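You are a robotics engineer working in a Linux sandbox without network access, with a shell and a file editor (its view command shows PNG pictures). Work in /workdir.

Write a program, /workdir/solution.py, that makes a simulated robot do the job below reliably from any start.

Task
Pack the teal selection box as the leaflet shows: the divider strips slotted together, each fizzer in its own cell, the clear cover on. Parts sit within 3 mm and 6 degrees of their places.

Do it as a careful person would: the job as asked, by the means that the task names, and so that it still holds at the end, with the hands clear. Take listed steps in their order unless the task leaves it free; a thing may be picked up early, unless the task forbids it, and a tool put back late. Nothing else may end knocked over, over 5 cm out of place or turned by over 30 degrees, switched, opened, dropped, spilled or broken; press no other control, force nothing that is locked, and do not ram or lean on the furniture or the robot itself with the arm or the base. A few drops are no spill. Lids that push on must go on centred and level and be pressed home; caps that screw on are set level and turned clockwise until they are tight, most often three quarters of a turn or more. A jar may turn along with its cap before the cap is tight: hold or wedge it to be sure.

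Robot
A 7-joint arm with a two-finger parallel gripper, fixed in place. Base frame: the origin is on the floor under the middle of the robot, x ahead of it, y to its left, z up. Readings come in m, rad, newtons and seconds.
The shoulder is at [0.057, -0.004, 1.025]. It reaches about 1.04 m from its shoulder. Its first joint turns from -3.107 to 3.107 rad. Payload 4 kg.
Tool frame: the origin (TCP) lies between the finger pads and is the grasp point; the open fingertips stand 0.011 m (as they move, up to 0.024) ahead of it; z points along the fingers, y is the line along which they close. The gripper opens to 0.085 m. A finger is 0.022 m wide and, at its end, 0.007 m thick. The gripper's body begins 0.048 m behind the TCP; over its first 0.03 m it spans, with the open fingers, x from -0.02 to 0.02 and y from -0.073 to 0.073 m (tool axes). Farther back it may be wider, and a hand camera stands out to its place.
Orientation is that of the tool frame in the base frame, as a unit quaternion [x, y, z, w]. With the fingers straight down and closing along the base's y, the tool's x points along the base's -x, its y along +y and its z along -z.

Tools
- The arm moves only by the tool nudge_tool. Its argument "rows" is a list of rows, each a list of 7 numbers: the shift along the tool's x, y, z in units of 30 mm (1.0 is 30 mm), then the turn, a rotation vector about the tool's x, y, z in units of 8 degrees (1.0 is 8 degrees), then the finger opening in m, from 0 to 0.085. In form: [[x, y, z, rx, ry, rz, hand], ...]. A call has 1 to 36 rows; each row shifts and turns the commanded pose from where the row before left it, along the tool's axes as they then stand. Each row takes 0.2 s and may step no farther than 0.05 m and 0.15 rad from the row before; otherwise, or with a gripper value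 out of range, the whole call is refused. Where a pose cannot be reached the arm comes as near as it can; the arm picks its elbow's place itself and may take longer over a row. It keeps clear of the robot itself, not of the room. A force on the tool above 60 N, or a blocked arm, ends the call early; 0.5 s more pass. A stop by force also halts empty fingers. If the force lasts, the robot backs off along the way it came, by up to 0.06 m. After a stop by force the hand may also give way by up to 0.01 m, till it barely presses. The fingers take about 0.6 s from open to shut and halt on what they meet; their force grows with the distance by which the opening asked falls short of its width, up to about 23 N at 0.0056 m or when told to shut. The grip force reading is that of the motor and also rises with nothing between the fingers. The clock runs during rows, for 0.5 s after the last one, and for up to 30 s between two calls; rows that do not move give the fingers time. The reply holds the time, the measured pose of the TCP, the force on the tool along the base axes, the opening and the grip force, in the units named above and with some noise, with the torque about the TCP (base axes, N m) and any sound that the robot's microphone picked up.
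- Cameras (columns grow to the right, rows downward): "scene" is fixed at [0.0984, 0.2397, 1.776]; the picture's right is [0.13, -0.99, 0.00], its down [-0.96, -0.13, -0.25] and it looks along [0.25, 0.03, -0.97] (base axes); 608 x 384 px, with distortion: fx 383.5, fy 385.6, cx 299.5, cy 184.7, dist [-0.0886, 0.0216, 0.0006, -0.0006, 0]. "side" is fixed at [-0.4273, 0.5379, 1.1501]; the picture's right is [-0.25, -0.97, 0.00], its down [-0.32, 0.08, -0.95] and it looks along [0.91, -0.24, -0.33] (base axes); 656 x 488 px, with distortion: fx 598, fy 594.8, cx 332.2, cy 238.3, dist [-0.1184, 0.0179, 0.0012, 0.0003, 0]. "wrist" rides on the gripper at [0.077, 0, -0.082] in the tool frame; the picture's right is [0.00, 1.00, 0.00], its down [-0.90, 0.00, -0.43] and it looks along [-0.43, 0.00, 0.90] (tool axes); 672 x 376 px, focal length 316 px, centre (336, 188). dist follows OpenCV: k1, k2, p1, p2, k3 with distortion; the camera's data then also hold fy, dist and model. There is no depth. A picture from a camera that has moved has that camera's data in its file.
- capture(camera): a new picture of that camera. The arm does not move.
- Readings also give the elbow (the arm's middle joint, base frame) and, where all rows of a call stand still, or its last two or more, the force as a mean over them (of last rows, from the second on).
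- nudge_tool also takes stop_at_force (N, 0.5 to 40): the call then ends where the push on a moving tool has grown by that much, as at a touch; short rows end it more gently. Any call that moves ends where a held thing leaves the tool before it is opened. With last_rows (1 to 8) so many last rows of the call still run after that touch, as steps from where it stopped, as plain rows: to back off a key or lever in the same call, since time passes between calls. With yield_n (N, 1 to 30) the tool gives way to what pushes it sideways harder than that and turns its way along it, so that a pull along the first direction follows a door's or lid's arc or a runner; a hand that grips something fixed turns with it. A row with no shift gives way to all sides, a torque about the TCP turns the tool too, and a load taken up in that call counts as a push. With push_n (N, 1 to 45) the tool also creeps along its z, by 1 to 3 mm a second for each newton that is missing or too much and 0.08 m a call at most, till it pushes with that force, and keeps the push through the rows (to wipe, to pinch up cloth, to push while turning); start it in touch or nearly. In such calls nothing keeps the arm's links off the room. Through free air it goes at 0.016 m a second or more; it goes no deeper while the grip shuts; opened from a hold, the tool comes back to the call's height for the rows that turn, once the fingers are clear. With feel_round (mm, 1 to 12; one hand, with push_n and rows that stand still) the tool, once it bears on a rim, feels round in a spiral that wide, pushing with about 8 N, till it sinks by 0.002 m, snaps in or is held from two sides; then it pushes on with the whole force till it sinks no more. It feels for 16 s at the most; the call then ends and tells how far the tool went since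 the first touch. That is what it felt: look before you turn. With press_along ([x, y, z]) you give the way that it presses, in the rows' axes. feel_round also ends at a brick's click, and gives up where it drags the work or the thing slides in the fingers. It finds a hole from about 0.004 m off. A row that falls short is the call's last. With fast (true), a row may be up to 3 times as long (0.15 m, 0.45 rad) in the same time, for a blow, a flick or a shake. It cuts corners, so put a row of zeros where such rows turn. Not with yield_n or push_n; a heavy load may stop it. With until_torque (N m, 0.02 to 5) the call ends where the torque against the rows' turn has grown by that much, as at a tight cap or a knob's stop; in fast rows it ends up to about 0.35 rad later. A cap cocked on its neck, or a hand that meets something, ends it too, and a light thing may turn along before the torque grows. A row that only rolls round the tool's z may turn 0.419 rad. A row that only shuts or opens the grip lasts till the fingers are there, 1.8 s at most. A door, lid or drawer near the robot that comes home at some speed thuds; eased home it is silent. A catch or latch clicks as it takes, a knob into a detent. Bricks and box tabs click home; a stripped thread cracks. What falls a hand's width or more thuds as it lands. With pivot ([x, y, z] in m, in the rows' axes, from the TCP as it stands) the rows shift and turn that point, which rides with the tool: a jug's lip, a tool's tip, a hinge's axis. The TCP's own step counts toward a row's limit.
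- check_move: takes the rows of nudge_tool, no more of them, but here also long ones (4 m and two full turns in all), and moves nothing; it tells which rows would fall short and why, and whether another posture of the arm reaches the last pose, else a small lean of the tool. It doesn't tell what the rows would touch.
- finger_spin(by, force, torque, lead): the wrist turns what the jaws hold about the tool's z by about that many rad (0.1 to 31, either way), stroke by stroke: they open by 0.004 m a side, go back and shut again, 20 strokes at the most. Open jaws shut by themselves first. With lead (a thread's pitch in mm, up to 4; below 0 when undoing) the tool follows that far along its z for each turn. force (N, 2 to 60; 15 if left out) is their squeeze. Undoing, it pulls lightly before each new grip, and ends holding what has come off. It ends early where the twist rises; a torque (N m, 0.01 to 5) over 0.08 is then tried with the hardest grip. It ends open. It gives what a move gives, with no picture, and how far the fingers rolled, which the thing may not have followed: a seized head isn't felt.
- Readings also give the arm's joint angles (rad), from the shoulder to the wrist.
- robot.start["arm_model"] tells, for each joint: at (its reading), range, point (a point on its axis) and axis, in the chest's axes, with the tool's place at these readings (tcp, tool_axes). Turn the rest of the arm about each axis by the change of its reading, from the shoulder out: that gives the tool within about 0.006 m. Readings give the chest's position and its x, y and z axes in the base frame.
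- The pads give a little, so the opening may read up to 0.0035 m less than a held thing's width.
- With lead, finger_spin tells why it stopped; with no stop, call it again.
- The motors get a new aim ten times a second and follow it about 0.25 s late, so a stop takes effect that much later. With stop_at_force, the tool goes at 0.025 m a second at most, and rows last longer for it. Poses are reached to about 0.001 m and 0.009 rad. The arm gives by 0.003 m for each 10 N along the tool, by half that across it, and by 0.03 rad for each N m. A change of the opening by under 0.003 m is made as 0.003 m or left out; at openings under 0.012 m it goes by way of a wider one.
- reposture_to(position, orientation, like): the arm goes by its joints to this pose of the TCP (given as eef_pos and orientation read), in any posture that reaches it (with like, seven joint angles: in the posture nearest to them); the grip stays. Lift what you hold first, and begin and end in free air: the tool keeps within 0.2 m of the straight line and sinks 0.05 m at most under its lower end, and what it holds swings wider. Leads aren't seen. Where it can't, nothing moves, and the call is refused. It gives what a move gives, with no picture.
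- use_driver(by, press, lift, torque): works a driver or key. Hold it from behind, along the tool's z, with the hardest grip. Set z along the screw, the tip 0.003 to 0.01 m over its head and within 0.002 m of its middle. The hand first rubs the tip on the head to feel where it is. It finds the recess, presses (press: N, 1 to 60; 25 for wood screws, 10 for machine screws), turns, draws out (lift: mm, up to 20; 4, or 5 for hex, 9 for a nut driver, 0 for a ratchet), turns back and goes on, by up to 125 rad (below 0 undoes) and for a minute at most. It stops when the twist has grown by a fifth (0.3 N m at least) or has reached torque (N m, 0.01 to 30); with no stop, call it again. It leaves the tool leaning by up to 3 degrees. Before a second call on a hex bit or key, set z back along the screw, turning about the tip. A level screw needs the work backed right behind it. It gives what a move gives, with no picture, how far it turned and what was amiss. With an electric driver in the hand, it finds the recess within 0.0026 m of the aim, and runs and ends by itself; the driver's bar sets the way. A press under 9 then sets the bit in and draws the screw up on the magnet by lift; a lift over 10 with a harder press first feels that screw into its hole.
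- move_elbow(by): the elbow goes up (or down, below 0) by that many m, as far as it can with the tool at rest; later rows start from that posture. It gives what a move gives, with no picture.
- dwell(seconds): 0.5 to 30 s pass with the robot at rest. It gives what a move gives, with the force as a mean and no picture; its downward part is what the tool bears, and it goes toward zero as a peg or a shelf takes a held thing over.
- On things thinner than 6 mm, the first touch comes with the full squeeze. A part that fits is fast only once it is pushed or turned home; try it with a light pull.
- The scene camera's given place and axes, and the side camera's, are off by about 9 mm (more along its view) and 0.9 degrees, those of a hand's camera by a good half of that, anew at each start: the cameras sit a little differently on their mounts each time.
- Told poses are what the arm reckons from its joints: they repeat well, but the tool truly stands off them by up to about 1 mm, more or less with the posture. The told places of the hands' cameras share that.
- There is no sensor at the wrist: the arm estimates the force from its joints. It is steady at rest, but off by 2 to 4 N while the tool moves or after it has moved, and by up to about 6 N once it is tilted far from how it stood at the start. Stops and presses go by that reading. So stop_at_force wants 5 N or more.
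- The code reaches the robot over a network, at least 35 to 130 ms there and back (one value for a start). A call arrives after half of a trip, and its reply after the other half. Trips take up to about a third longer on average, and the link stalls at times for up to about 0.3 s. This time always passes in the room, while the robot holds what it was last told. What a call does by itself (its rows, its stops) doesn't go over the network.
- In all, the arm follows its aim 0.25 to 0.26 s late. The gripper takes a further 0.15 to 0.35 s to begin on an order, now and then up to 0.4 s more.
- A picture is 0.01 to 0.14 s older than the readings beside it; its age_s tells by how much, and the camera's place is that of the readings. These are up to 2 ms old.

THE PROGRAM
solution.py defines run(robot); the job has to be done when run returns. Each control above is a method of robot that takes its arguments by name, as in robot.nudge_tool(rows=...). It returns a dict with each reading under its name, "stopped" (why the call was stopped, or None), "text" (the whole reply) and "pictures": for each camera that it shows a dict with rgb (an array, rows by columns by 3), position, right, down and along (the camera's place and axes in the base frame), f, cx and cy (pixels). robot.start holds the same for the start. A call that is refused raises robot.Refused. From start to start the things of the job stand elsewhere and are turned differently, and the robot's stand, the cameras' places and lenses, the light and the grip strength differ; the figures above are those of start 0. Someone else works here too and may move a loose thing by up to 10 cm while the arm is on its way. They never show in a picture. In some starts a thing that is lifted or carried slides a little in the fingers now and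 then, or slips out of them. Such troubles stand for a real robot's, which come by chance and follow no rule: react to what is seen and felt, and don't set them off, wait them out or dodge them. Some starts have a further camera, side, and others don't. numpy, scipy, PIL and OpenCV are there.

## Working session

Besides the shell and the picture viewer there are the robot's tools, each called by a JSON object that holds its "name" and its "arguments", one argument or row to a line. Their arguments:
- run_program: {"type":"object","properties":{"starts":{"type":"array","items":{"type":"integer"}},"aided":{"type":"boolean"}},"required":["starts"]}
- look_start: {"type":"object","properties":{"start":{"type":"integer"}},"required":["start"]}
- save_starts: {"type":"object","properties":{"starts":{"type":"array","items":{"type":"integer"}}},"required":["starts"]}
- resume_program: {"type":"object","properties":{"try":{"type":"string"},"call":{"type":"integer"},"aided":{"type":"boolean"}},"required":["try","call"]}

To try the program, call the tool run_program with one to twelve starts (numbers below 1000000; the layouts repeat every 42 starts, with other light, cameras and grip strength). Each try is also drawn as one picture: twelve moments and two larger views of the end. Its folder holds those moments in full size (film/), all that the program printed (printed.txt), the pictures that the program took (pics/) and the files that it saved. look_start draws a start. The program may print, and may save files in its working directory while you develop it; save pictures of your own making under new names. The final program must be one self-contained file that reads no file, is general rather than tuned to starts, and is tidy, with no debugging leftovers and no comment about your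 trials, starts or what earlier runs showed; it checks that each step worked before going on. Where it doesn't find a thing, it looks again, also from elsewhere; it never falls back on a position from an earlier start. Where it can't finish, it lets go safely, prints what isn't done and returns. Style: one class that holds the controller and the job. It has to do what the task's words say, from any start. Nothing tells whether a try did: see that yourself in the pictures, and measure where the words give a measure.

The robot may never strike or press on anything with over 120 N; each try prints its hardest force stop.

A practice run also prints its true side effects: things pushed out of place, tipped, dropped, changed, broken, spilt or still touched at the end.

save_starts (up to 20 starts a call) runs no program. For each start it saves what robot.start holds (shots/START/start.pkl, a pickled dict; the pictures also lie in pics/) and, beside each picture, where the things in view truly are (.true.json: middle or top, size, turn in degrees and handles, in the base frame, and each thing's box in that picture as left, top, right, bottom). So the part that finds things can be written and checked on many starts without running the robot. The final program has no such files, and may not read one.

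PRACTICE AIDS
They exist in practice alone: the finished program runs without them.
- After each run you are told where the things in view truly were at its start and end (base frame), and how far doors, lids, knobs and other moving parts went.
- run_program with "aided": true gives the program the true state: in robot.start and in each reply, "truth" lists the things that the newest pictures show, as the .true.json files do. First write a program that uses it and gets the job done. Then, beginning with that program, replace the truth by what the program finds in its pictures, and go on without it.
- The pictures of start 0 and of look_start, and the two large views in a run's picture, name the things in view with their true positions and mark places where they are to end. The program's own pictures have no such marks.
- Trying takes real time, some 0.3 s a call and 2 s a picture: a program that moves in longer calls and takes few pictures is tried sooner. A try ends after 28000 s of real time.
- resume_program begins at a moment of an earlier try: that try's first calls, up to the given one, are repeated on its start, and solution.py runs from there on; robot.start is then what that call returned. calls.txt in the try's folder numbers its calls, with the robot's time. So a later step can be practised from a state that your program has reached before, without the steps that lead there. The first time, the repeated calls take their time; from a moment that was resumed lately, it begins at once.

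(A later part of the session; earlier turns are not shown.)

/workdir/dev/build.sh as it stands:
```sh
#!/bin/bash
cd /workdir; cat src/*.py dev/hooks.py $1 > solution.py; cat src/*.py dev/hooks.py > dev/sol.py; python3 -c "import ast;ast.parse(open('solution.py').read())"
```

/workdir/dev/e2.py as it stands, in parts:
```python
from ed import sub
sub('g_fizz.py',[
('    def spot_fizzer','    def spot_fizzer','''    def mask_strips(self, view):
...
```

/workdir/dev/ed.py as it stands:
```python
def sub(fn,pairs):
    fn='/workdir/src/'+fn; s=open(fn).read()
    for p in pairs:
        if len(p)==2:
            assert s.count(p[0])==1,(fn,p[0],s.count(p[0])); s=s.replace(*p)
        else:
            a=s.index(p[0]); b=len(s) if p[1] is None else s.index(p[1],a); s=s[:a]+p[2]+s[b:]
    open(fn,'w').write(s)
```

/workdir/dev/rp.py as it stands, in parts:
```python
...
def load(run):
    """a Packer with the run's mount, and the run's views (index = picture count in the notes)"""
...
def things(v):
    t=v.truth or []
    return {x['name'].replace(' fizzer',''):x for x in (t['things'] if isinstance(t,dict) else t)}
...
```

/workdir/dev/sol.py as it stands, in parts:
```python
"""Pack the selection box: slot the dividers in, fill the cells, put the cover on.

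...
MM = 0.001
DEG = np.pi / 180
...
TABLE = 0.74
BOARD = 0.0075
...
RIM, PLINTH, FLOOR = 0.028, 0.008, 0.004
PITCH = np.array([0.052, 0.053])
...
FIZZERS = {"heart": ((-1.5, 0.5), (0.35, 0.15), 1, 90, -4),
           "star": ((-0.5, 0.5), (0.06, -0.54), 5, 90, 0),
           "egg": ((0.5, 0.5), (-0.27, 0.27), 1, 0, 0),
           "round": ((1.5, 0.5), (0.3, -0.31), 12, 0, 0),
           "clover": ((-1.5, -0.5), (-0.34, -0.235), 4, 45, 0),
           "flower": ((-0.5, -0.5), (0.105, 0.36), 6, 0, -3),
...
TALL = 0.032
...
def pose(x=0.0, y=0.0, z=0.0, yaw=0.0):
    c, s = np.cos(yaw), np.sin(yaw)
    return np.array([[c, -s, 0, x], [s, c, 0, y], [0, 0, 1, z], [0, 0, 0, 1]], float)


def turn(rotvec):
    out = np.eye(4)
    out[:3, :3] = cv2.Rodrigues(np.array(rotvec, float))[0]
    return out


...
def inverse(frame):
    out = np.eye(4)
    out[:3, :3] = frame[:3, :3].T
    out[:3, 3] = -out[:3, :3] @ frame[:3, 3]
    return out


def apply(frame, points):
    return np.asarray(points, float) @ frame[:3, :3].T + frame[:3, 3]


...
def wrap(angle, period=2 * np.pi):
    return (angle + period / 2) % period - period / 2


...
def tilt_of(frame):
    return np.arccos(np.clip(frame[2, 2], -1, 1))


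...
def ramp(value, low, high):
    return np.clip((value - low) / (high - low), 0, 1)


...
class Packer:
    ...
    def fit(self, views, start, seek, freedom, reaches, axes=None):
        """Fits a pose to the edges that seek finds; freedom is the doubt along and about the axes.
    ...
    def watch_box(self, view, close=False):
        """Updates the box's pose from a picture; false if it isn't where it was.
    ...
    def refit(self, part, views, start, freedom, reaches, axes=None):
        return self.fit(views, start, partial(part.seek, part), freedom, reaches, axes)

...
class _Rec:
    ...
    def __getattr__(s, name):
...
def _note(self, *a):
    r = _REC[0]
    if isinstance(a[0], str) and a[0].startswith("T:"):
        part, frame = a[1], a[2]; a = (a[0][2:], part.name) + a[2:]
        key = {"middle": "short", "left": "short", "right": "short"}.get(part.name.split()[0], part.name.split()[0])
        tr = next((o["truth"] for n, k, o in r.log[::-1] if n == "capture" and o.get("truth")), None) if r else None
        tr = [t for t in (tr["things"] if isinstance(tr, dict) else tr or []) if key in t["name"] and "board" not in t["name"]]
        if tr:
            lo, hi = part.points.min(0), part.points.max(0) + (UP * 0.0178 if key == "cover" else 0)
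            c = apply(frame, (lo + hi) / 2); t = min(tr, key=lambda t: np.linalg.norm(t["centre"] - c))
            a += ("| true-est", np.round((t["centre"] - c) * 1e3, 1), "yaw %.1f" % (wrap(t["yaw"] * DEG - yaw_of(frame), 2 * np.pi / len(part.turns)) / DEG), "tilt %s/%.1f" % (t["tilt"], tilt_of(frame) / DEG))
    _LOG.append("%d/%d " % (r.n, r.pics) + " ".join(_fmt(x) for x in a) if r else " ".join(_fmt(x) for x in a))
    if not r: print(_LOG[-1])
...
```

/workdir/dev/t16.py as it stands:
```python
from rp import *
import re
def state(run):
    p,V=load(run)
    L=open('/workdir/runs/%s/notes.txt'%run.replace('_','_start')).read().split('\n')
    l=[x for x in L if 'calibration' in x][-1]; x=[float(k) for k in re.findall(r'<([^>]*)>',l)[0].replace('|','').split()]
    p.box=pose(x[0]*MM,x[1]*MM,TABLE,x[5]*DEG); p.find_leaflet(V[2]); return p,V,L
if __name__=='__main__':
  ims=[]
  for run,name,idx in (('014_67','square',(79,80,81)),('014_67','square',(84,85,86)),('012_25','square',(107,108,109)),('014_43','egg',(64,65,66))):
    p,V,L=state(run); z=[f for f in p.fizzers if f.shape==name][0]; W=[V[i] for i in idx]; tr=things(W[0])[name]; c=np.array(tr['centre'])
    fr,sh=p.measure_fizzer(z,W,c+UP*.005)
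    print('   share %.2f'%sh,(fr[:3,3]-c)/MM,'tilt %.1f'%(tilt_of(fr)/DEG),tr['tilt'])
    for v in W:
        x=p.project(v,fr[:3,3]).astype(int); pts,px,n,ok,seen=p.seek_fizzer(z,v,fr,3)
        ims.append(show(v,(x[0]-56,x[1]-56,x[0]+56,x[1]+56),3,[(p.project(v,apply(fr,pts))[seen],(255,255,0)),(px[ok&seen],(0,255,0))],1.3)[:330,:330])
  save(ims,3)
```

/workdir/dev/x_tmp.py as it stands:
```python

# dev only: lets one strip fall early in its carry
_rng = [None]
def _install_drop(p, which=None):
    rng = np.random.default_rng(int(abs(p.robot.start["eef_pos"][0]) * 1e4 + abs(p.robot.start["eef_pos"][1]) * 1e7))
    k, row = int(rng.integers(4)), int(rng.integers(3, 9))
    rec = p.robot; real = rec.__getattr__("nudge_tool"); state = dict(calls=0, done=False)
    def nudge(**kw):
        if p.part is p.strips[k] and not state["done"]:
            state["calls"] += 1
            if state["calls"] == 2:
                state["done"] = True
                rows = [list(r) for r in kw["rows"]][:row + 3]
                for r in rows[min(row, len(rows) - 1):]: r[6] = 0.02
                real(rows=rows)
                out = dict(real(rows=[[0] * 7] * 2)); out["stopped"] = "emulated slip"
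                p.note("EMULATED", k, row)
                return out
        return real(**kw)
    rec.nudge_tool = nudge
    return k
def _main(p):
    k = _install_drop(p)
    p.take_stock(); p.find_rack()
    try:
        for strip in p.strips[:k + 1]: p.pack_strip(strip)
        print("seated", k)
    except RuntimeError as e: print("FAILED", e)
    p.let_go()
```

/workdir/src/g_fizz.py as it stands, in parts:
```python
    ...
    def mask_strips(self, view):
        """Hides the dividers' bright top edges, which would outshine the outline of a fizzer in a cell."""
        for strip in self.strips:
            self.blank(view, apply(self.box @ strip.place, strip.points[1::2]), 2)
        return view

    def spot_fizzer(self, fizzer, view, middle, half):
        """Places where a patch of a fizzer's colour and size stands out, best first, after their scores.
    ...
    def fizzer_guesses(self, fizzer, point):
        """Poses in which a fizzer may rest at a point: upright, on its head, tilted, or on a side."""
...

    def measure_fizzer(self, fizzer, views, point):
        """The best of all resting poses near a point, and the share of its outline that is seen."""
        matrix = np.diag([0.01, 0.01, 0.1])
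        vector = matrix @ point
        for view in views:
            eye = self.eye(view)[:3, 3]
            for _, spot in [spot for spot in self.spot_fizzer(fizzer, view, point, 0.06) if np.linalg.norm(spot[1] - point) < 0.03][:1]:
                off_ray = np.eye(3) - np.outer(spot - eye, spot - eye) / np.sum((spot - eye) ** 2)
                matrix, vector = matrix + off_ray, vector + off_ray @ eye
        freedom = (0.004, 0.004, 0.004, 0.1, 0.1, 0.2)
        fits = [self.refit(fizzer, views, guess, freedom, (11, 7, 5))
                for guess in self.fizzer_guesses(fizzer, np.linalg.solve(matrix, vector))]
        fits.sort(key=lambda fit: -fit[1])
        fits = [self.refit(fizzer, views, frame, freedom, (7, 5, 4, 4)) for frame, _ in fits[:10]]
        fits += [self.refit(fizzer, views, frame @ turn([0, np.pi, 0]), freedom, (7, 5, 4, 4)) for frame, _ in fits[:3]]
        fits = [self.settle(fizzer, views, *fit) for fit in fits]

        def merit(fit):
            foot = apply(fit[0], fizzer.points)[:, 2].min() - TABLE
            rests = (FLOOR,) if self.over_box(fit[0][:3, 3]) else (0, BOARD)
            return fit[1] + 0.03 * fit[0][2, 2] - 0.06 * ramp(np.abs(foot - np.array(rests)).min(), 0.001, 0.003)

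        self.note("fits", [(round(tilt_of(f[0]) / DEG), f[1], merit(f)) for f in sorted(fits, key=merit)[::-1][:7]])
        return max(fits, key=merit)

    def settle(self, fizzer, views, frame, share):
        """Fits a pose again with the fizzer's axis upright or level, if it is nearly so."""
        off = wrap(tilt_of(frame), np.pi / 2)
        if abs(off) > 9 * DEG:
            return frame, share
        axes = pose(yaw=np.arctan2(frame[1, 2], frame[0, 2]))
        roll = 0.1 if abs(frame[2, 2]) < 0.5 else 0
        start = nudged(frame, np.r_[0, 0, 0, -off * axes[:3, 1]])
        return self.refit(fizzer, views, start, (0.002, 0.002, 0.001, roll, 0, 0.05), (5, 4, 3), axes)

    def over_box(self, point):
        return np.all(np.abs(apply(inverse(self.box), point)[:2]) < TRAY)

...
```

```bash
cd /workdir; cp -r src src_old5; cd dev; cat > e1.py <<'E'
from ed import sub
sub('g_fizz.py',[("    def measure_fizzer(self, fizzer, views, point):","    def settle(self",
'''    def fizzer_fits(self, fizzer, views, point):
        """The best fits of all resting poses round a point, each with the share of its outline that is seen."""
        freedom = (0.004, 0.004, 0.004, 0.1, 0.1, 0.2)
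        fits = [self.refit(fizzer, views, guess, freedom, (11, 7, 5)) for guess in self.fizzer_guesses(fizzer, point)]
        fits.sort(key=lambda fit: -fit[1])
        fits = [self.refit(fizzer, views, frame, freedom, (7, 5, 4, 4)) for frame, _ in fits[:10]]
        fits += [self.refit(fizzer, views, frame @ turn([0, np.pi, 0]), freedom, (7, 5, 4, 4)) for frame, _ in fits[:3]]
        return [self.settle(fizzer, views, *fit) for fit in fits]

    def measure_fizzer(self, fizzer, views, point):
        """The pose and share of a fizzer near a point, sought from its colour's middle, then from the fits so far."""
        matrix = np.diag([0.01, 0.01, 0.1])
        vector = matrix @ point
        for view in views:
            eye = self.eye(view)[:3, 3]
            for _, spot in [spot for spot in self.spot_fizzer(fizzer, view, point, 0.06) if np.linalg.norm(spot[1] - point) < 0.03][:1]:
                off_ray = np.eye(3) - np.outer(spot - eye, spot - eye) / np.sum((spot - eye) ** 2)
                matrix, vector = matrix + off_ray, vector + off_ray @ eye

        def merit(fit):
            foot = apply(fit[0], fizzer.points)[:, 2].min() - TABLE
            rests = (FLOOR,) if self.over_box(fit[0][:3, 3]) else (0, BOARD)
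            return fit[1] + 0.03 * fit[0][2, 2] - 0.06 * ramp(np.abs(foot - np.array(rests)).min(), 0.001, 0.003)

        fits, middle = [], np.linalg.solve(matrix, vector)
        for _ in range(3):
            fits = sorted(fits + self.fizzer_fits(fizzer, views, middle), key=merit, reverse=True)
            self.note("fits", [(round(tilt_of(f[0]) / DEG), f[1], merit(f)) for f in fits[:7]])
            if not 0.35 < fits[0][1] < 0.8:
                break
            middle = np.mean([frame[:3, 3] for frame, _ in fits[:4]], axis=0)
            middle[2] = min(middle[2], TABLE + (RIM if self.over_box(middle) else BOARD / 2) + TALL / 2)
        return fits[0]

''')])
E
python3 e1.py; ./build.sh; cat > t31.py <<'E'
from t16 import *
import time
sol.Packer.note=lambda *a:None
# all recorded triples in which the program's answer was poor or wrong
for d in sorted(glob.glob('/workdir/runs/01[4-9]_*')+glob.glob('/workdir/runs/02[0-9]_*')):
    run=d.split('/')[-1].replace('start','')
    try: L=open(d+'/notes.txt').read().split('\n')
    except Exception: continue
    hits=[]
    for l in L:
        w=l.split()
        if len(w)>3 and w[1]=='fizzer' and 'true-est' in l:
            sh=float(l.split('>')[1].split()[0]); e=np.array([float(x) for x in l.split('true-est [')[1].split(']')[0].split()]); tl=[float(x) for x in l.split('tilt ')[1].split('/')]
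            if np.linalg.norm(e)<25 and (sh<0.8 or abs(tl[0]-tl[1])>8 or np.linalg.norm(e)>4): hits.append((w[2],int(w[0].split('/')[1]),sh,e,tl))
    if not hits: continue
    try: p,V,L=state(run)
    except Exception as ex: print(run,'ERR',ex); continue
    for name,i,sh0,e,tl in hits:
        z=[f for f in p.fizzers if f.shape==name][0]; W=V[i-2:i+1]; T=things(W[-1]); tr=T[name]; c=np.array(tr['centre'])
        if 'selection box' in T: b=T['selection box']; p.box=pose(*b['centre'][:2],TABLE,b['yaw']*DEG); p.watch_box(W[0])
        s=p.spot_fizzer(z,W[0],c,.13)
        if not s: print(run,name,i,'no spot'); continue
        pt=min(s,key=lambda s:np.linalg.norm(s[1]-c))[1]; t0=time.time()
        fr,sh=p.measure_fizzer(z,[p.mask_strips(v) for v in W],pt)
        print(run,name,i,'was %.2f'%sh0,e,tl,'| now %.2f'%sh,np.round((c-fr[:3,3])/MM,1),'tilt %.0f'%(tilt_of(fr)/DEG),'inbox' if p.over_box(c) else '','%.1fs'%(time.time()-t0),flush=True)
E
timeout 560 python3 t31.py
```

```text
014_43 egg 66 was 0.53 [-1.2  3.5 -8.3] [0.0, 26.8] | now 0.77 [-1.7  0.   0.7] tilt 0 inbox 6.1s
014_43 egg 70 was 0.56 [-1.5  0.3 -5. ] [0.0, 0.0] | now 0.82 [-1.5 -0.1  0.3] tilt 0 inbox 1.9s
014_43 egg 74 was 0.53 [-0.9  3.1 -8. ] [0.0, 26.0] | now 0.81 [-1.6 -0.2  0.7] tilt 0 inbox 1.8s
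014_43 egg 79 was 0.55 [-1.4  3.3 -7.9] [0.0, 25.8] | now 0.77 [-1.6  0.   0.6] tilt 0 inbox 5.6s
014_43 egg 83 was 0.60 [-1.3  4.2 -5.9] [0.0, 31.1] | now 0.82 [-1.7 -0.   0.4] tilt 0 inbox 1.8s
014_67 square 81 was 0.69 [ 0.7  1.6 -1.4] [90.0, 0.0] | now 0.79 [0.8 0.8 0.3] tilt 90  2.8s
014_67 square 86 was 0.76 [ 1.9  0.2 -0.3] [90.0, 91.8] | now 0.88 [ 1.1  0.8 -0.5] tilt 90 inbox 1.1s
025_1006 heart 44 was 0.56 [  2.8  -1.9 -11. ] [180.0, 22.5] | now 0.86 [-0.6 -0.8  0.2] tilt 180  4.2s
025_1006 heart 49 was 0.61 [ 2.7 -1.9 -1.9] [180.0, 20.8] | now 0.91 [-0.4 -0.9  0.2] tilt 180  4.1s
025_1006 heart 53 was 0.47 [ 8.6 -1.5 -6.3] [180.0, 102.9] | now 0.88 [-0.3 -1.   0.2] tilt 180  4.1s
025_1006 heart 56 was 0.53 [  2.9  -1.4 -10.1] [180.0, 22.5] | now 0.87 [-0.4 -1.  -0.1] tilt 180  4.0s
025_1066 clover 65 was 0.79 [-0.7 -0.2  1. ] [0.0, 0.0] | now 0.79 [-0.7 -0.2  1. ] tilt 0  4.0s
```

```bash
cd /workdir; dev/build.sh dev/x_tmp.py
```

```text
(no output)
```

{"name": "run_program", "arguments": {
  "starts": [1027,1028,1005,1021,1038,1006,1004,1066],
  "aided": true
}}

```text
start 1027: the program ran to its end; ended at 212 s after 126 calls; force stops 0; side effects: none; picture: runs/026_start1027/film.png
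truly, at the start (base frame, m): selection box middle [0.437, 0.312, 0.754], turned -52.0 degrees; long divider strip middle [0.606, 0.047, 0.758], turned -44.0 degrees; selection box cover middle [0.661, 0.104, 0.774], turned -44.0 degrees; short divider strip middle [0.546, 0.073, 0.758], turned -44.0 degrees; short divider strip middle [0.634, -0.012, 0.758], turned -44.0 degrees; short divider strip middle [0.574, 0.014, 0.758], turned -44.0 degrees; heart fizzer middle [0.098, 0.493, 0.76], turned 43.0 degrees; star fizzer middle [0.334, 0.435, 0.763], turned 33.0 degrees; egg fizzer middle [0.21, 0.384, 0.759], turned 15.0 degrees; round fizzer middle [0.265, 0.575, 0.763], turned -124.0 degrees; clover fizzer middle [0.255, 0.507, 0.763], turned -146.0 degrees; flower fizzer middle [0.288, 0.394, 0.763], turned -42.0 degrees; square fizzer middle [0.155, 0.542, 0.763], turned 109.0 degrees; hexagon fizzer middle [0.195, 0.478, 0.763], turned -42.0 degrees; fizzer board middle [0.246, 0.488, 0.744], turned -42.0 degrees; kitchen scale tare button middle [0.267, 0.677, 0.759], slid to -0.0 (shut 0.0, open 0.002)
truly, at the end (base frame, m): selection box middle [0.436, 0.312, 0.754], turned -53.0 degrees; long divider strip middle [0.437, 0.312, 0.755], turned 127.0 degrees; selection box cover middle [0.661, 0.104, 0.774], turned -44.0 degrees; short divider strip middle [0.546, 0.073, 0.759], turned -44.0 degrees; short divider strip middle [0.634, -0.012, 0.759], turned -44.0 degrees; short divider strip middle [0.574, 0.014, 0.759], turned -44.0 degrees; heart fizzer middle [0.098, 0.493, 0.76], turned 43.0 degrees; star fizzer middle [0.334, 0.435, 0.763], turned 33.0 degrees; egg fizzer middle [0.21, 0.384, 0.759], turned 15.0 degrees; round fizzer middle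 [0.265, 0.575, 0.763], turned -124.0 degrees; clover fizzer middle [0.255, 0.507, 0.763], turned -146.0 degrees; flower fizzer middle [0.288, 0.394, 0.763], turned -42.0 degrees; square fizzer middle [0.155, 0.542, 0.763], turned 109.0 degrees; hexagon fizzer middle [0.195, 0.478, 0.763], turned -42.0 degrees; leaflet middle [0.595, 0.438, 0.873], turned -45.0 degrees; strip and cover board middle [0.634, 0.076, 0.748], turned -44.0 degrees
truly, parts that move: kitchen scale tare button slides from 0 (shut) to 2 (open) mm: -0 at the start, -0 to -0 on the way, -0 at the end
seated 0
real 284 s, cpu 20 s, 35 pictures

start 1028: the program ran to its end; ended at 196 s after 121 calls; force stops 0; side effects: none; picture: runs/026_start1028/film.png
truly, at the start (base frame, m): selection box middle [0.486, 0.407, 0.754], turned -53.0 degrees; long divider strip middle [0.638, 0.183, 0.758], turned -45.0 degrees; selection box cover middle [0.694, 0.239, 0.774], turned -45.0 degrees; short divider strip middle [0.578, 0.21, 0.758], turned -45.0 degrees; short divider strip middle [0.665, 0.123, 0.758], turned -45.0 degrees; short divider strip middle [0.605, 0.15, 0.758], turned -45.0 degrees; heart fizzer middle [0.324, 0.693, 0.76], turned 42.0 degrees; star fizzer middle [0.229, 0.504, 0.76], turned 131.0 degrees; egg fizzer middle [0.134, 0.578, 0.754], turned 140.0 degrees; round fizzer middle [0.419, 0.562, 0.763], turned -128.0 degrees; clover fizzer middle [0.328, 0.579, 0.763], turned 165.0 degrees; flower fizzer middle [0.223, 0.596, 0.763], turned 134.0 degrees; square fizzer middle [0.278, 0.738, 0.76], turned -34.0 degrees; hexagon fizzer middle [0.231, 0.677, 0.763], turned 168.0 degrees; strip and cover board middle [0.666, 0.211, 0.748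], turned -45.0 degrees
truly, at the end (base frame, m): selection box middle [0.485, 0.407, 0.754], turned -53.0 degrees; long divider strip middle [0.485, 0.407, 0.755], turned -53.0 degrees; selection box cover middle [0.693, 0.238, 0.774], turned -45.0 degrees; short divider strip middle [0.485, 0.407, 0.755], turned 37.0 degrees; short divider strip middle [0.665, 0.123, 0.759], turned -45.0 degrees; short divider strip middle [0.605, 0.15, 0.759], turned -45.0 degrees; heart fizzer middle [0.324, 0.693, 0.76], turned 42.0 degrees; star fizzer middle [0.229, 0.504, 0.76], turned 131.0 degrees; egg fizzer middle [0.134, 0.578, 0.754], turned 140.0 degrees; round fizzer middle [0.419, 0.562, 0.763], turned -128.0 degrees; clover fizzer middle [0.328, 0.579, 0.763], turned 165.0 degrees; flower fizzer middle [0.223, 0.596, 0.763], turned 134.0 degrees; square fizzer middle [0.278, 0.738, 0.76], turned -34.0 degrees; hexagon fizzer middle [0.231, 0.677, 0.763], turned 168.0 degrees; leaflet middle [0.63, 0.546, 0.873], turned -45.0 degrees; strip and cover board middle [0.666, 0.211, 0.748], turned -45.0 degrees
truly, parts that move: mould lid turns from 0 (shut) to 172 (open) degrees: -0 at the start, -0 to -0 on the way, -0 at the end
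seated 1
real 288 s, cpu 13 s, 35 pictures

start 1005: the program ran to its end; ended at 257 s after 148 calls; force stops 0; side effects: none; picture: runs/026_start1005/film.png
truly, at the start (base frame, m): selection box middle [0.49, 0.342, 0.754], turned -44.0 degrees; long divider strip middle [0.638, 0.112, 0.758], turned -45.0 degrees; selection box cover middle [0.694, 0.168, 0.774], turned -45.0 degrees; short divider strip middle [0.578, 0.139, 0.758], turned -45.0 degrees; short divider strip middle [0.665, 0.053, 0.758], turned -45.0 degrees; short divider strip middle [0.605, 0.079, 0.758], turned -45.0 degrees; heart fizzer middle [0.402, 0.486, 0.763], turned -122.0 degrees; star fizzer middle [0.358, 0.45, 0.763], turned -130.0 degrees; egg fizzer middle [0.149, 0.546, 0.761], turned -85.0 degrees; round fizzer middle [0.29, 0.46, 0.763], turned 85.0 degrees; clover fizzer middle [0.233, 0.528, 0.763], turned -137.0 degrees; flower fizzer middle [0.332, 0.352, 0.76], turned 84.0 degrees; square fizzer middle [0.308, 0.582, 0.763], turned 4.0 degrees; hexagon fizzer middle [0.2, 0.465, 0.763], turned 49.0 degrees; fizzer board middle [0.284, 0.503, 0.744], turned -40.0 degrees; kitchen scale tare button middle [0.302, 0.712, 0.759], slid to -0.0 (shut 0.0, open 0.002)
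truly, at the end (base frame, m): selection box middle [0.489, 0.343, 0.754], turned -44.0 degrees; long divider strip middle [0.489, 0.344, 0.755], turned -44.0 degrees; selection box cover middle [0.694, 0.168, 0.774], turned -45.0 degrees; short divider strip middle [0.578, 0.139, 0.759], turned -45.0 degrees; short divider strip middle [0.665, 0.053, 0.759], turned -45.0 degrees; short divider strip middle [0.605, 0.079, 0.759], turned -45.0 degrees; heart fizzer middle [0.402, 0.486, 0.763], turned -122.0 degrees; star fizzer middle [0.358, 0.45, 0.763], turned -130.0 degrees; egg fizzer middle [0.149, 0.546, 0.761], turned -85.0 degrees; round fizzer middle [0.29, 0.46, 0.763], turned 85.0 degrees; clover fizzer middle [0.233, 0.528, 0.763], turned -137.0 degrees; flower fizzer middle [0.332, 0.352, 0.76], turned 84.0 degrees; square fizzer middle [0.308, 0.582, 0.763], turned 4.0 degrees; hexagon fizzer middle [0.2, 0.465, 0.763], turned 49.0 degrees; leaflet middle [0.63, 0.475, 0.873], turned -45.0 degrees; fizzer board middle [0.284, 0.503, 0.744], turned -40.0 degrees
truly, parts that move: kitchen scale tare button slides from 0 (shut) to 2 (open) mm: -0 at the start, -0 to -0 on the way, -0 at the end; mould lid turns from 0 (shut) to 172 (open) degrees: -0 at the start, -0 to -0 on the way, -0 at the end
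seated 0
real 363 s, cpu 23 s, 43 pictures

start 1021: the program ran to its end; ended at 269 s after 155 calls; force stops 0; side effects: none; picture: runs/026_start1021/film.png
truly, at the start (base frame, m): selection box middle [0.485, 0.329, 0.754], turned -41.0 degrees; long divider strip middle [0.662, 0.149, 0.758], turned -47.0 degrees; selection box cover middle [0.802, 0.133, 0.772], turned 134.0 degrees; short divider strip middle [0.604, 0.178, 0.759], turned -47.0 degrees; short divider strip middle [0.687, 0.089, 0.759], turned -47.0 degrees; short divider strip middle [0.629, 0.117, 0.759], turned -47.0 degrees; heart fizzer middle [0.206, 0.526, 0.756], turned -47.0 degrees; star fizzer middle [0.446, 0.514, 0.763], turned 15.0 degrees; egg fizzer middle [0.269, 0.548, 0.763], turned 172.0 degrees; round fizzer middle [0.338, 0.598, 0.763], turned -45.0 degrees; clover fizzer middle [0.358, 0.53, 0.763], turned -51.0 degrees; flower fizzer middle [0.377, 0.436, 0.763], turned 53.0 degrees; square fizzer middle [0.299, 0.441, 0.76], turned -138.0 degrees; hexagon fizzer middle [0.292, 0.696, 0.76], turned -53.0 degrees; fizzer board middle [0.331, 0.546, 0.744], turned -45.0 degrees; kitchen scale tare button middle [0.337, 0.748, 0.759], slid to -0.0 (shut 0.0, open 0.002)
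truly, at the end (base frame, m): selection box middle [0.485, 0.331, 0.754], turned -40.0 degrees; long divider strip middle [0.485, 0.331, 0.755], turned -40.0 degrees; selection box cover middle [0.802, 0.133, 0.772], turned 134.0 degrees; short divider strip middle [0.604, 0.178, 0.759], turned -47.0 degrees; short divider strip middle [0.687, 0.089, 0.759], turned -47.0 degrees; short divider strip middle [0.629, 0.117, 0.759], turned -47.0 degrees; heart fizzer middle [0.206, 0.526, 0.756], turned -47.0 degrees; star fizzer middle [0.446, 0.514, 0.763], turned 15.0 degrees; egg fizzer middle [0.269, 0.548, 0.763], turned 172.0 degrees; round fizzer middle [0.338, 0.598, 0.763], turned -45.0 degrees; clover fizzer middle [0.358, 0.53, 0.763], turned -51.0 degrees; flower fizzer middle [0.377, 0.436, 0.763], turned 53.0 degrees; square fizzer middle [0.299, 0.441, 0.76], turned -138.0 degrees; hexagon fizzer middle [0.292, 0.696, 0.76], turned -53.0 degrees; fizzer board middle [0.331, 0.546, 0.744], turned -45.0 degrees; leaflet middle [0.666, 0.511, 0.873], turned -45.0 degrees
truly, parts that move: kitchen scale tare button slides from 0 (shut) to 2 (open) mm: -0 at the start, -0 to -0 on the way, -0 at the end
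seated 0
real 366 s, cpu 22 s, 45 pictures

start 1038: the program ran to its end; ended at 240 s after 149 calls; force stops 0; side effects: none; picture: runs/026_start1038/film.png
truly, at the start (base frame, m): selection box middle [0.547, 0.374, 0.754], turned -48.0 degrees; long divider strip middle [0.687, 0.127, 0.758], turned -46.0 degrees; selection box cover middle [0.744, 0.182, 0.774], turned -46.0 degrees; short divider strip middle [0.628, 0.154, 0.758], turned -46.0 degrees; short divider strip middle [0.713, 0.067, 0.758], turned -46.0 degrees; short divider strip middle [0.654, 0.095, 0.758], turned -46.0 degrees; heart fizzer middle [0.346, 0.515, 0.763], turned 119.0 degrees; star fizzer middle [0.274, 0.671, 0.761], turned -165.0 degrees; egg fizzer middle [0.173, 0.567, 0.76], turned -141.0 degrees; round fizzer middle [0.231, 0.63, 0.761], turned 53.0 degrees; clover fizzer middle [0.352, 0.612, 0.763], turned 67.0 degrees; flower fizzer middle [0.368, 0.45, 0.763], turned -45.0 degrees; square fizzer middle [0.266, 0.581, 0.763], turned 126.0 degrees; hexagon fizzer middle [0.219, 0.518, 0.76], turned 156.0 degrees; fizzer board middle [0.331, 0.546, 0.744], turned -45.0 degrees
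truly, at the end (base frame, m): selection box middle [0.546, 0.375, 0.754], turned -47.0 degrees; long divider strip middle [0.546, 0.375, 0.755], turned -47.0 degrees; selection box cover middle [0.746, 0.183, 0.774], turned -46.0 degrees; short divider strip middle [0.546, 0.375, 0.755], turned 43.0 degrees; short divider strip middle [0.713, 0.067, 0.759], turned -46.0 degrees; short divider strip middle [0.654, 0.095, 0.759], turned -46.0 degrees; heart fizzer middle [0.346, 0.515, 0.763], turned 119.0 degrees; star fizzer middle [0.274, 0.671, 0.761], turned -165.0 degrees; egg fizzer middle [0.173, 0.567, 0.76], turned -141.0 degrees; round fizzer middle [0.231, 0.63, 0.761], turned 53.0 degrees; clover fizzer middle [0.352, 0.612, 0.763], turned 67.0 degrees; flower fizzer middle [0.368, 0.45, 0.763], turned -45.0 degrees; square fizzer middle [0.266, 0.581, 0.763], turned 126.0 degrees; hexagon fizzer middle [0.219, 0.518, 0.76], turned 156.0 degrees; leaflet middle [0.666, 0.511, 0.873], turned -45.0 degrees; strip and cover board middle [0.716, 0.154, 0.748], turned -46.0 degrees
truly, parts that move: mould lid turns from 0 (shut) to 172 (open) degrees: -0 at the start, -0 to -0 on the way, -0 at the end
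seated 1
real 350 s, cpu 15 s, 41 pictures

start 1006: the program ran to its end; ended at 298 s after 173 calls; force stops 0; side effects: none; picture: runs/026_start1006/film.png
truly, at the start (base frame, m): selection box middle [0.589, 0.35, 0.754], turned -34.0 degrees; long divider strip middle [0.751, 0.116, 0.758], turned -47.0 degrees; selection box cover middle [0.809, 0.169, 0.774], turned -47.0 degrees; short divider strip middle [0.693, 0.145, 0.758], turned -47.0 degrees; short divider strip middle [0.775, 0.055, 0.758], turned -47.0 degrees; short divider strip middle [0.717, 0.085, 0.758], turned -47.0 degrees; heart fizzer middle [0.39, 0.504, 0.763], turned -42.0 degrees; star fizzer middle [0.495, 0.526, 0.763], turned -42.0 degrees; egg fizzer middle [0.282, 0.562, 0.763], turned 23.0 degrees; round fizzer middle [0.316, 0.495, 0.76], turned -155.0 degrees; clover fizzer middle [0.355, 0.702, 0.762], turned 125.0 degrees; flower fizzer middle [0.441, 0.445, 0.763], turned 168.0 degrees; square fizzer middle [0.335, 0.626, 0.763], turned -10.0 degrees; hexagon fizzer middle [0.386, 0.583, 0.763], turned -57.0 degrees; strip and cover board middle [0.78, 0.143, 0.748], turned -47.0 degrees
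truly, at the end (base frame, m): selection box middle [0.59, 0.35, 0.754], turned -34.0 degrees; long divider strip middle [0.59, 0.351, 0.755], turned -34.0 degrees; selection box cover middle [0.809, 0.169, 0.774], turned -47.0 degrees; short divider strip middle [0.59, 0.35, 0.755], turned 56.0 degrees; short divider strip middle [0.547, 0.38, 0.755], turned 56.0 degrees; short divider strip middle [0.717, 0.082, 0.759], turned -47.0 degrees; heart fizzer middle [0.39, 0.504, 0.763], turned -42.0 degrees; star fizzer middle [0.495, 0.526, 0.763], turned -42.0 degrees; egg fizzer middle [0.282, 0.562, 0.763], turned 23.0 degrees; round fizzer middle [0.316, 0.495, 0.76], turned -155.0 degrees; clover fizzer middle [0.355, 0.702, 0.762], turned 125.0 degrees; flower fizzer middle [0.441, 0.445, 0.763], turned 168.0 degrees; square fizzer middle [0.335, 0.626, 0.763], turned -10.0 degrees; hexagon fizzer middle [0.386, 0.583, 0.763], turned -57.0 degrees; leaflet middle [0.736, 0.511, 0.873], turned -45.0 degrees; strip and cover board middle [0.779, 0.141, 0.748], turned -47.0 degrees
seated 2
real 435 s, cpu 16 s, 47 pictures

start 1004: the program ran to its end; ended at 239 s after 144 calls; force stops 0; side effects: none; picture: runs/026_start1004/film.png
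truly, at the start (base frame, m): selection box middle [0.538, 0.297, 0.754], turned -44.0 degrees; long divider strip middle [0.67, 0.059, 0.758], turned -43.0 degrees; selection box cover middle [0.724, 0.117, 0.774], turned -43.0 degrees; short divider strip middle [0.61, 0.083, 0.758], turned -43.0 degrees; short divider strip middle [0.7, 0.0, 0.758], turned -43.0 degrees; short divider strip middle [0.639, 0.025, 0.758], turned -43.0 degrees; heart fizzer middle [0.216, 0.49, 0.763], turned 108.0 degrees; star fizzer middle [0.45, 0.447, 0.763], turned -79.0 degrees; egg fizzer middle [0.252, 0.557, 0.763], turned 163.0 degrees; round fizzer middle [0.35, 0.598, 0.76], turned -30.0 degrees; clover fizzer middle [0.383, 0.483, 0.763], turned -45.0 degrees; flower fizzer middle [0.32, 0.526, 0.763], turned -168.0 degrees; square fizzer middle [0.295, 0.634, 0.759], turned 25.0 degrees; hexagon fizzer middle [0.311, 0.361, 0.761], turned 179.0 degrees; fizzer board middle [0.331, 0.475, 0.744], turned -45.0 degrees
truly, at the end (base frame, m): selection box middle [0.537, 0.298, 0.754], turned -45.0 degrees; long divider strip middle [0.537, 0.298, 0.755], turned -45.0 degrees; selection box cover middle [0.725, 0.117, 0.774], turned -43.0 degrees; short divider strip middle [0.537, 0.298, 0.755], turned 45.0 degrees; short divider strip middle [0.501, 0.334, 0.755], turned 45.0 degrees; short divider strip middle [0.639, 0.025, 0.759], turned -43.0 degrees; heart fizzer middle [0.216, 0.49, 0.763], turned 108.0 degrees; star fizzer middle [0.45, 0.447, 0.763], turned -79.0 degrees; egg fizzer middle [0.252, 0.557, 0.763], turned 163.0 degrees; round fizzer middle [0.35, 0.598, 0.76], turned -30.0 degrees; clover fizzer middle [0.383, 0.483, 0.763], turned -45.0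 degrees; flower fizzer middle [0.32, 0.526, 0.763], turned -168.0 degrees; square fizzer middle [0.295, 0.634, 0.759], turned 25.0 degrees; hexagon fizzer middle [0.311, 0.361, 0.761], turned 179.0 degrees; leaflet middle [0.666, 0.44, 0.873], turned -45.0 degrees; strip and cover board middle [0.698, 0.088, 0.748], turned -43.0 degrees
truly, parts that move: mould lid turns from 0 (shut) to 172 (open) degrees: -0 at the start, -0 to -0 on the way, -0 at the end
seated 2
real 358 s, cpu 12 s, 42 pictures

start 1066: the program ran to its end; ended at 238 s after 138 calls; force stops 0; side effects: none; picture: runs/026_start1066/film.png
truly, at the start (base frame, m): selection box middle [0.458, 0.288, 0.754], turned -56.0 degrees; long divider strip middle [0.601, 0.061, 0.758], turned -45.0 degrees; selection box cover middle [0.657, 0.117, 0.774], turned -45.0 degrees; short divider strip middle [0.541, 0.088, 0.758], turned -45.0 degrees; short divider strip middle [0.627, 0.002, 0.758], turned -45.0 degrees; short divider strip middle [0.568, 0.029, 0.758], turned -45.0 degrees; heart fizzer middle [0.217, 0.388, 0.763], turned 49.0 degrees; star fizzer middle [0.325, 0.394, 0.763], turned 72.0 degrees; egg fizzer middle [0.188, 0.483, 0.763], turned 37.0 degrees; round fizzer middle [0.372, 0.438, 0.763], turned 99.0 degrees; clover fizzer middle [0.293, 0.473, 0.763], turned -41.0 degrees; flower fizzer middle [0.273, 0.341, 0.763], turned 178.0 degrees; square fizzer middle [0.192, 0.578, 0.763], turned 13.0 degrees; hexagon fizzer middle [0.159, 0.435, 0.763], turned -103.0 degrees; leaflet middle [0.564, 0.461, 0.873], turned -44.0 degrees; strip and cover board middle [0.629, 0.089, 0.748], turned -45.0 degrees
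truly, at the end (base frame, m): selection box middle [0.458, 0.287, 0.754], turned -55.0 degrees; long divider strip middle [0.459, 0.287, 0.755], turned -55.0 degrees; selection box cover middle [0.657, 0.117, 0.774], turned -45.0 degrees; short divider strip middle [0.459, 0.287, 0.755], turned 34.0 degrees; short divider strip middle [0.429, 0.33, 0.755], turned 35.0 degrees; short divider strip middle [0.488, 0.244, 0.755], turned 35.0 degrees; heart fizzer middle [0.217, 0.388, 0.763], turned 49.0 degrees; star fizzer middle [0.325, 0.394, 0.763], turned 72.0 degrees; egg fizzer middle [0.188, 0.483, 0.763], turned 37.0 degrees; round fizzer middle [0.372, 0.438, 0.763], turned 99.0 degrees; clover fizzer middle [0.293, 0.473, 0.763], turned -41.0 degrees; flower fizzer middle [0.273, 0.341, 0.763], turned 178.0 degrees; square fizzer middle [0.192, 0.578, 0.763], turned 13.0 degrees; hexagon fizzer middle [0.159, 0.435, 0.763], turned -103.0 degrees; strip and cover board middle [0.629, 0.089, 0.748], turned -45.0 degrees; leaflet middle [0.564, 0.461, 0.873], turned -44.0 degrees
truly, parts that move: mould lid turns from 0 (shut) to 172 (open) degrees: -0 at the start, -0 to -0 on the way, -0 at the end
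seated 3
real 352 s, cpu 9 s, 41 pictures
```

```bash
cd /workdir; cat > dev/x_fdrop.py <<'E'

# dev only: lets some fizzers fall during their carry
def _install_drop(p):
    rng = np.random.default_rng(int(abs(p.robot.start["eef_pos"][0]) * 1e4 + abs(p.robot.start["eef_pos"][1]) * 1e7) + 1)
    todo = {p.fizzers[k].name: rng.uniform(0.15, 0.95) for k in rng.choice(8, 3, replace=False)}
    rec = p.robot; real = rec.__getattr__("nudge_tool"); calls = {}
    def nudge(**kw):
        if p.part is not None and p.part.name in todo:
            calls[p.part.name] = calls.get(p.part.name, 0) + 1
            if calls[p.part.name] == 2:
                row = max(1, int(todo.pop(p.part.name) * len(kw["rows"])) - 1)
                rows = [list(r) for r in kw["rows"]][:row + 2]
                for r in rows[min(row, len(rows) - 1):]: r[6] = p.reading["grip_width"] + 0.008
                real(rows=rows)
                out = dict(real(rows=[[0] * 7] * 2)); out["stopped"] = "emulated slip"
                p.note("EMULATED", p.part.name, row)
                return out
        return real(**kw)
    rec.nudge_tool = nudge
def _main(p):
    _install_drop(p)
    p.run()
E
dev/build.sh dev/x_fdrop.py; cat > dev/endacc.py <<'E'
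"""end accuracy by the last truth seen in an aided run"""
import sys,glob,pickle,numpy as np
sys.path.insert(0,'/workdir/dev')
from sol import *
for d in sorted(sum([glob.glob('/workdir/runs/%s_*'%a) for a in sys.argv[1:]],[])):
    L=pickle.load(open(d+'/log.pkl','rb'))['log']
    T={}; strips=[]
    for n,k,o in L:
        t=o.get('truth') if n=='capture' else None
        if not t: continue
        t=t['things'] if isinstance(t,dict) else t
        b=[x for x in t if x['name']=='selection box']
        if not b: continue
        box=pose(*b[0]['centre'][:2],TABLE,b[0]['yaw']*DEG)
        for x in t:
            if x['name'].endswith('fizzer') or 'cover' in x['name'] and 'board' not in x['name']: T[x['name'].split()[0]]=(apply(inverse(box),x['centre']),x['yaw']-b[0]['yaw'],x['tilt'])
    out=[]
    for name,(cell,_,sym,_,_) in list(FIZZERS.items())+[('selection',((0,0),0,2,0,0))]:
        if name not in T: out.append(name+' ?'); continue
        c,y,tl=T[name]; e=np.linalg.norm(c[:2]-PITCH*cell)/MM; y=0 if name=='round' else wrap(y,360/sym)
        out.append('%s %.1f/%.0f%s'%(name[:3],e,y,' T%d'%tl if tl>1 else '')+('!!' if e>3 or abs(y)>6 else ''))
    print(d.split('/')[-1],' '.join(out))
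E
python3 dev/endacc.py 025
```

```text
025_start1003 hea 1.0/0 sta 1.1/-2 egg 2.6/1 rou 1.3/0 clo 0.4/-1 flo 1.1/0 squ 0.4/2 hex 1.3/0 sel 0.0/0
025_start1006 hea 69.3/-72 T180!! sta 164.8/-8!! egg 400.9/57!! rou 391.3/0 T16!! clo 364.7/-21 T24!! flo 153.8/22!! squ 407.5/24!! hex 391.8/-23!! sel 283.3/-13!!
025_start1038 hea 0.6/0 sta 0.3/-1 egg 0.4/0 rou 1.1/0 clo 0.3/0 flo 0.4/0 squ 0.3/2 hex 0.9/0 sel 1.0/0
025_start1052 hea 0.3/-1 sta 1.8/3 egg 0.3/0 rou 0.6/0 clo 0.9/1 flo 1.1/0 squ 0.6/-1 hex 0.8/-1 sel 1.4/0
025_start1066 hea 0.1/-1 sta 1.7/2 egg 0.4/0 rou 0.5/0 clo 0.8/1 flo 0.6/0 squ 0.9/0 hex 0.1/-1 sel 1.0/0
025_start12 hea 1.7/0 sta 3.3/-1!! egg 0.6/0 rou 1.3/0 clo 1.4/-1 flo 0.6/0 squ 0.8/2 hex 0.7/-1 sel 1.4/0
025_start14 hea 1.4/-4 sta 2.3/-3 egg 1.7/3 rou 0.4/0 clo 1.0/-1 flo 0.4/0 squ 1.3/-1 hex 0.4/-1 sel 1.0/0
025_start15 hea 1.7/-1 sta 2.1/-4 egg 0.5/-1 rou 0.3/0 clo 1.3/1 flo 0.5/-2 squ 0.3/1 hex 0.6/0 sel 1.0/0
025_start20 hea 0.8/-1 sta 1.3/3 egg 0.9/-2 rou 0.6/0 clo 0.6/-1 flo 0.5/1 squ 1.4/0 hex 0.7/0 sel 0.0/0
025_start35 hea 1.8/1 sta 2.5/-2 egg 0.9/4 rou 0.6/0 clo 0.9/-1 flo 0.6/1 squ 0.4/1 hex 0.7/-1 sel 0.0/0
025_start38 hea 2.0/0 sta 2.6/3 egg 0.4/3 rou 1.9/0 clo 1.0/1 flo 1.3/2 squ 0.4/4 hex 2.7/-1 sel 0.0/0
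025_start41 hea 1.3/0 sta 3.4/-2!! egg 1.5/4 rou 1.5/0 clo 1.5/0 flo 0.9/1 squ 2.5/1 hex 1.0/0 sel 0.0/0
```

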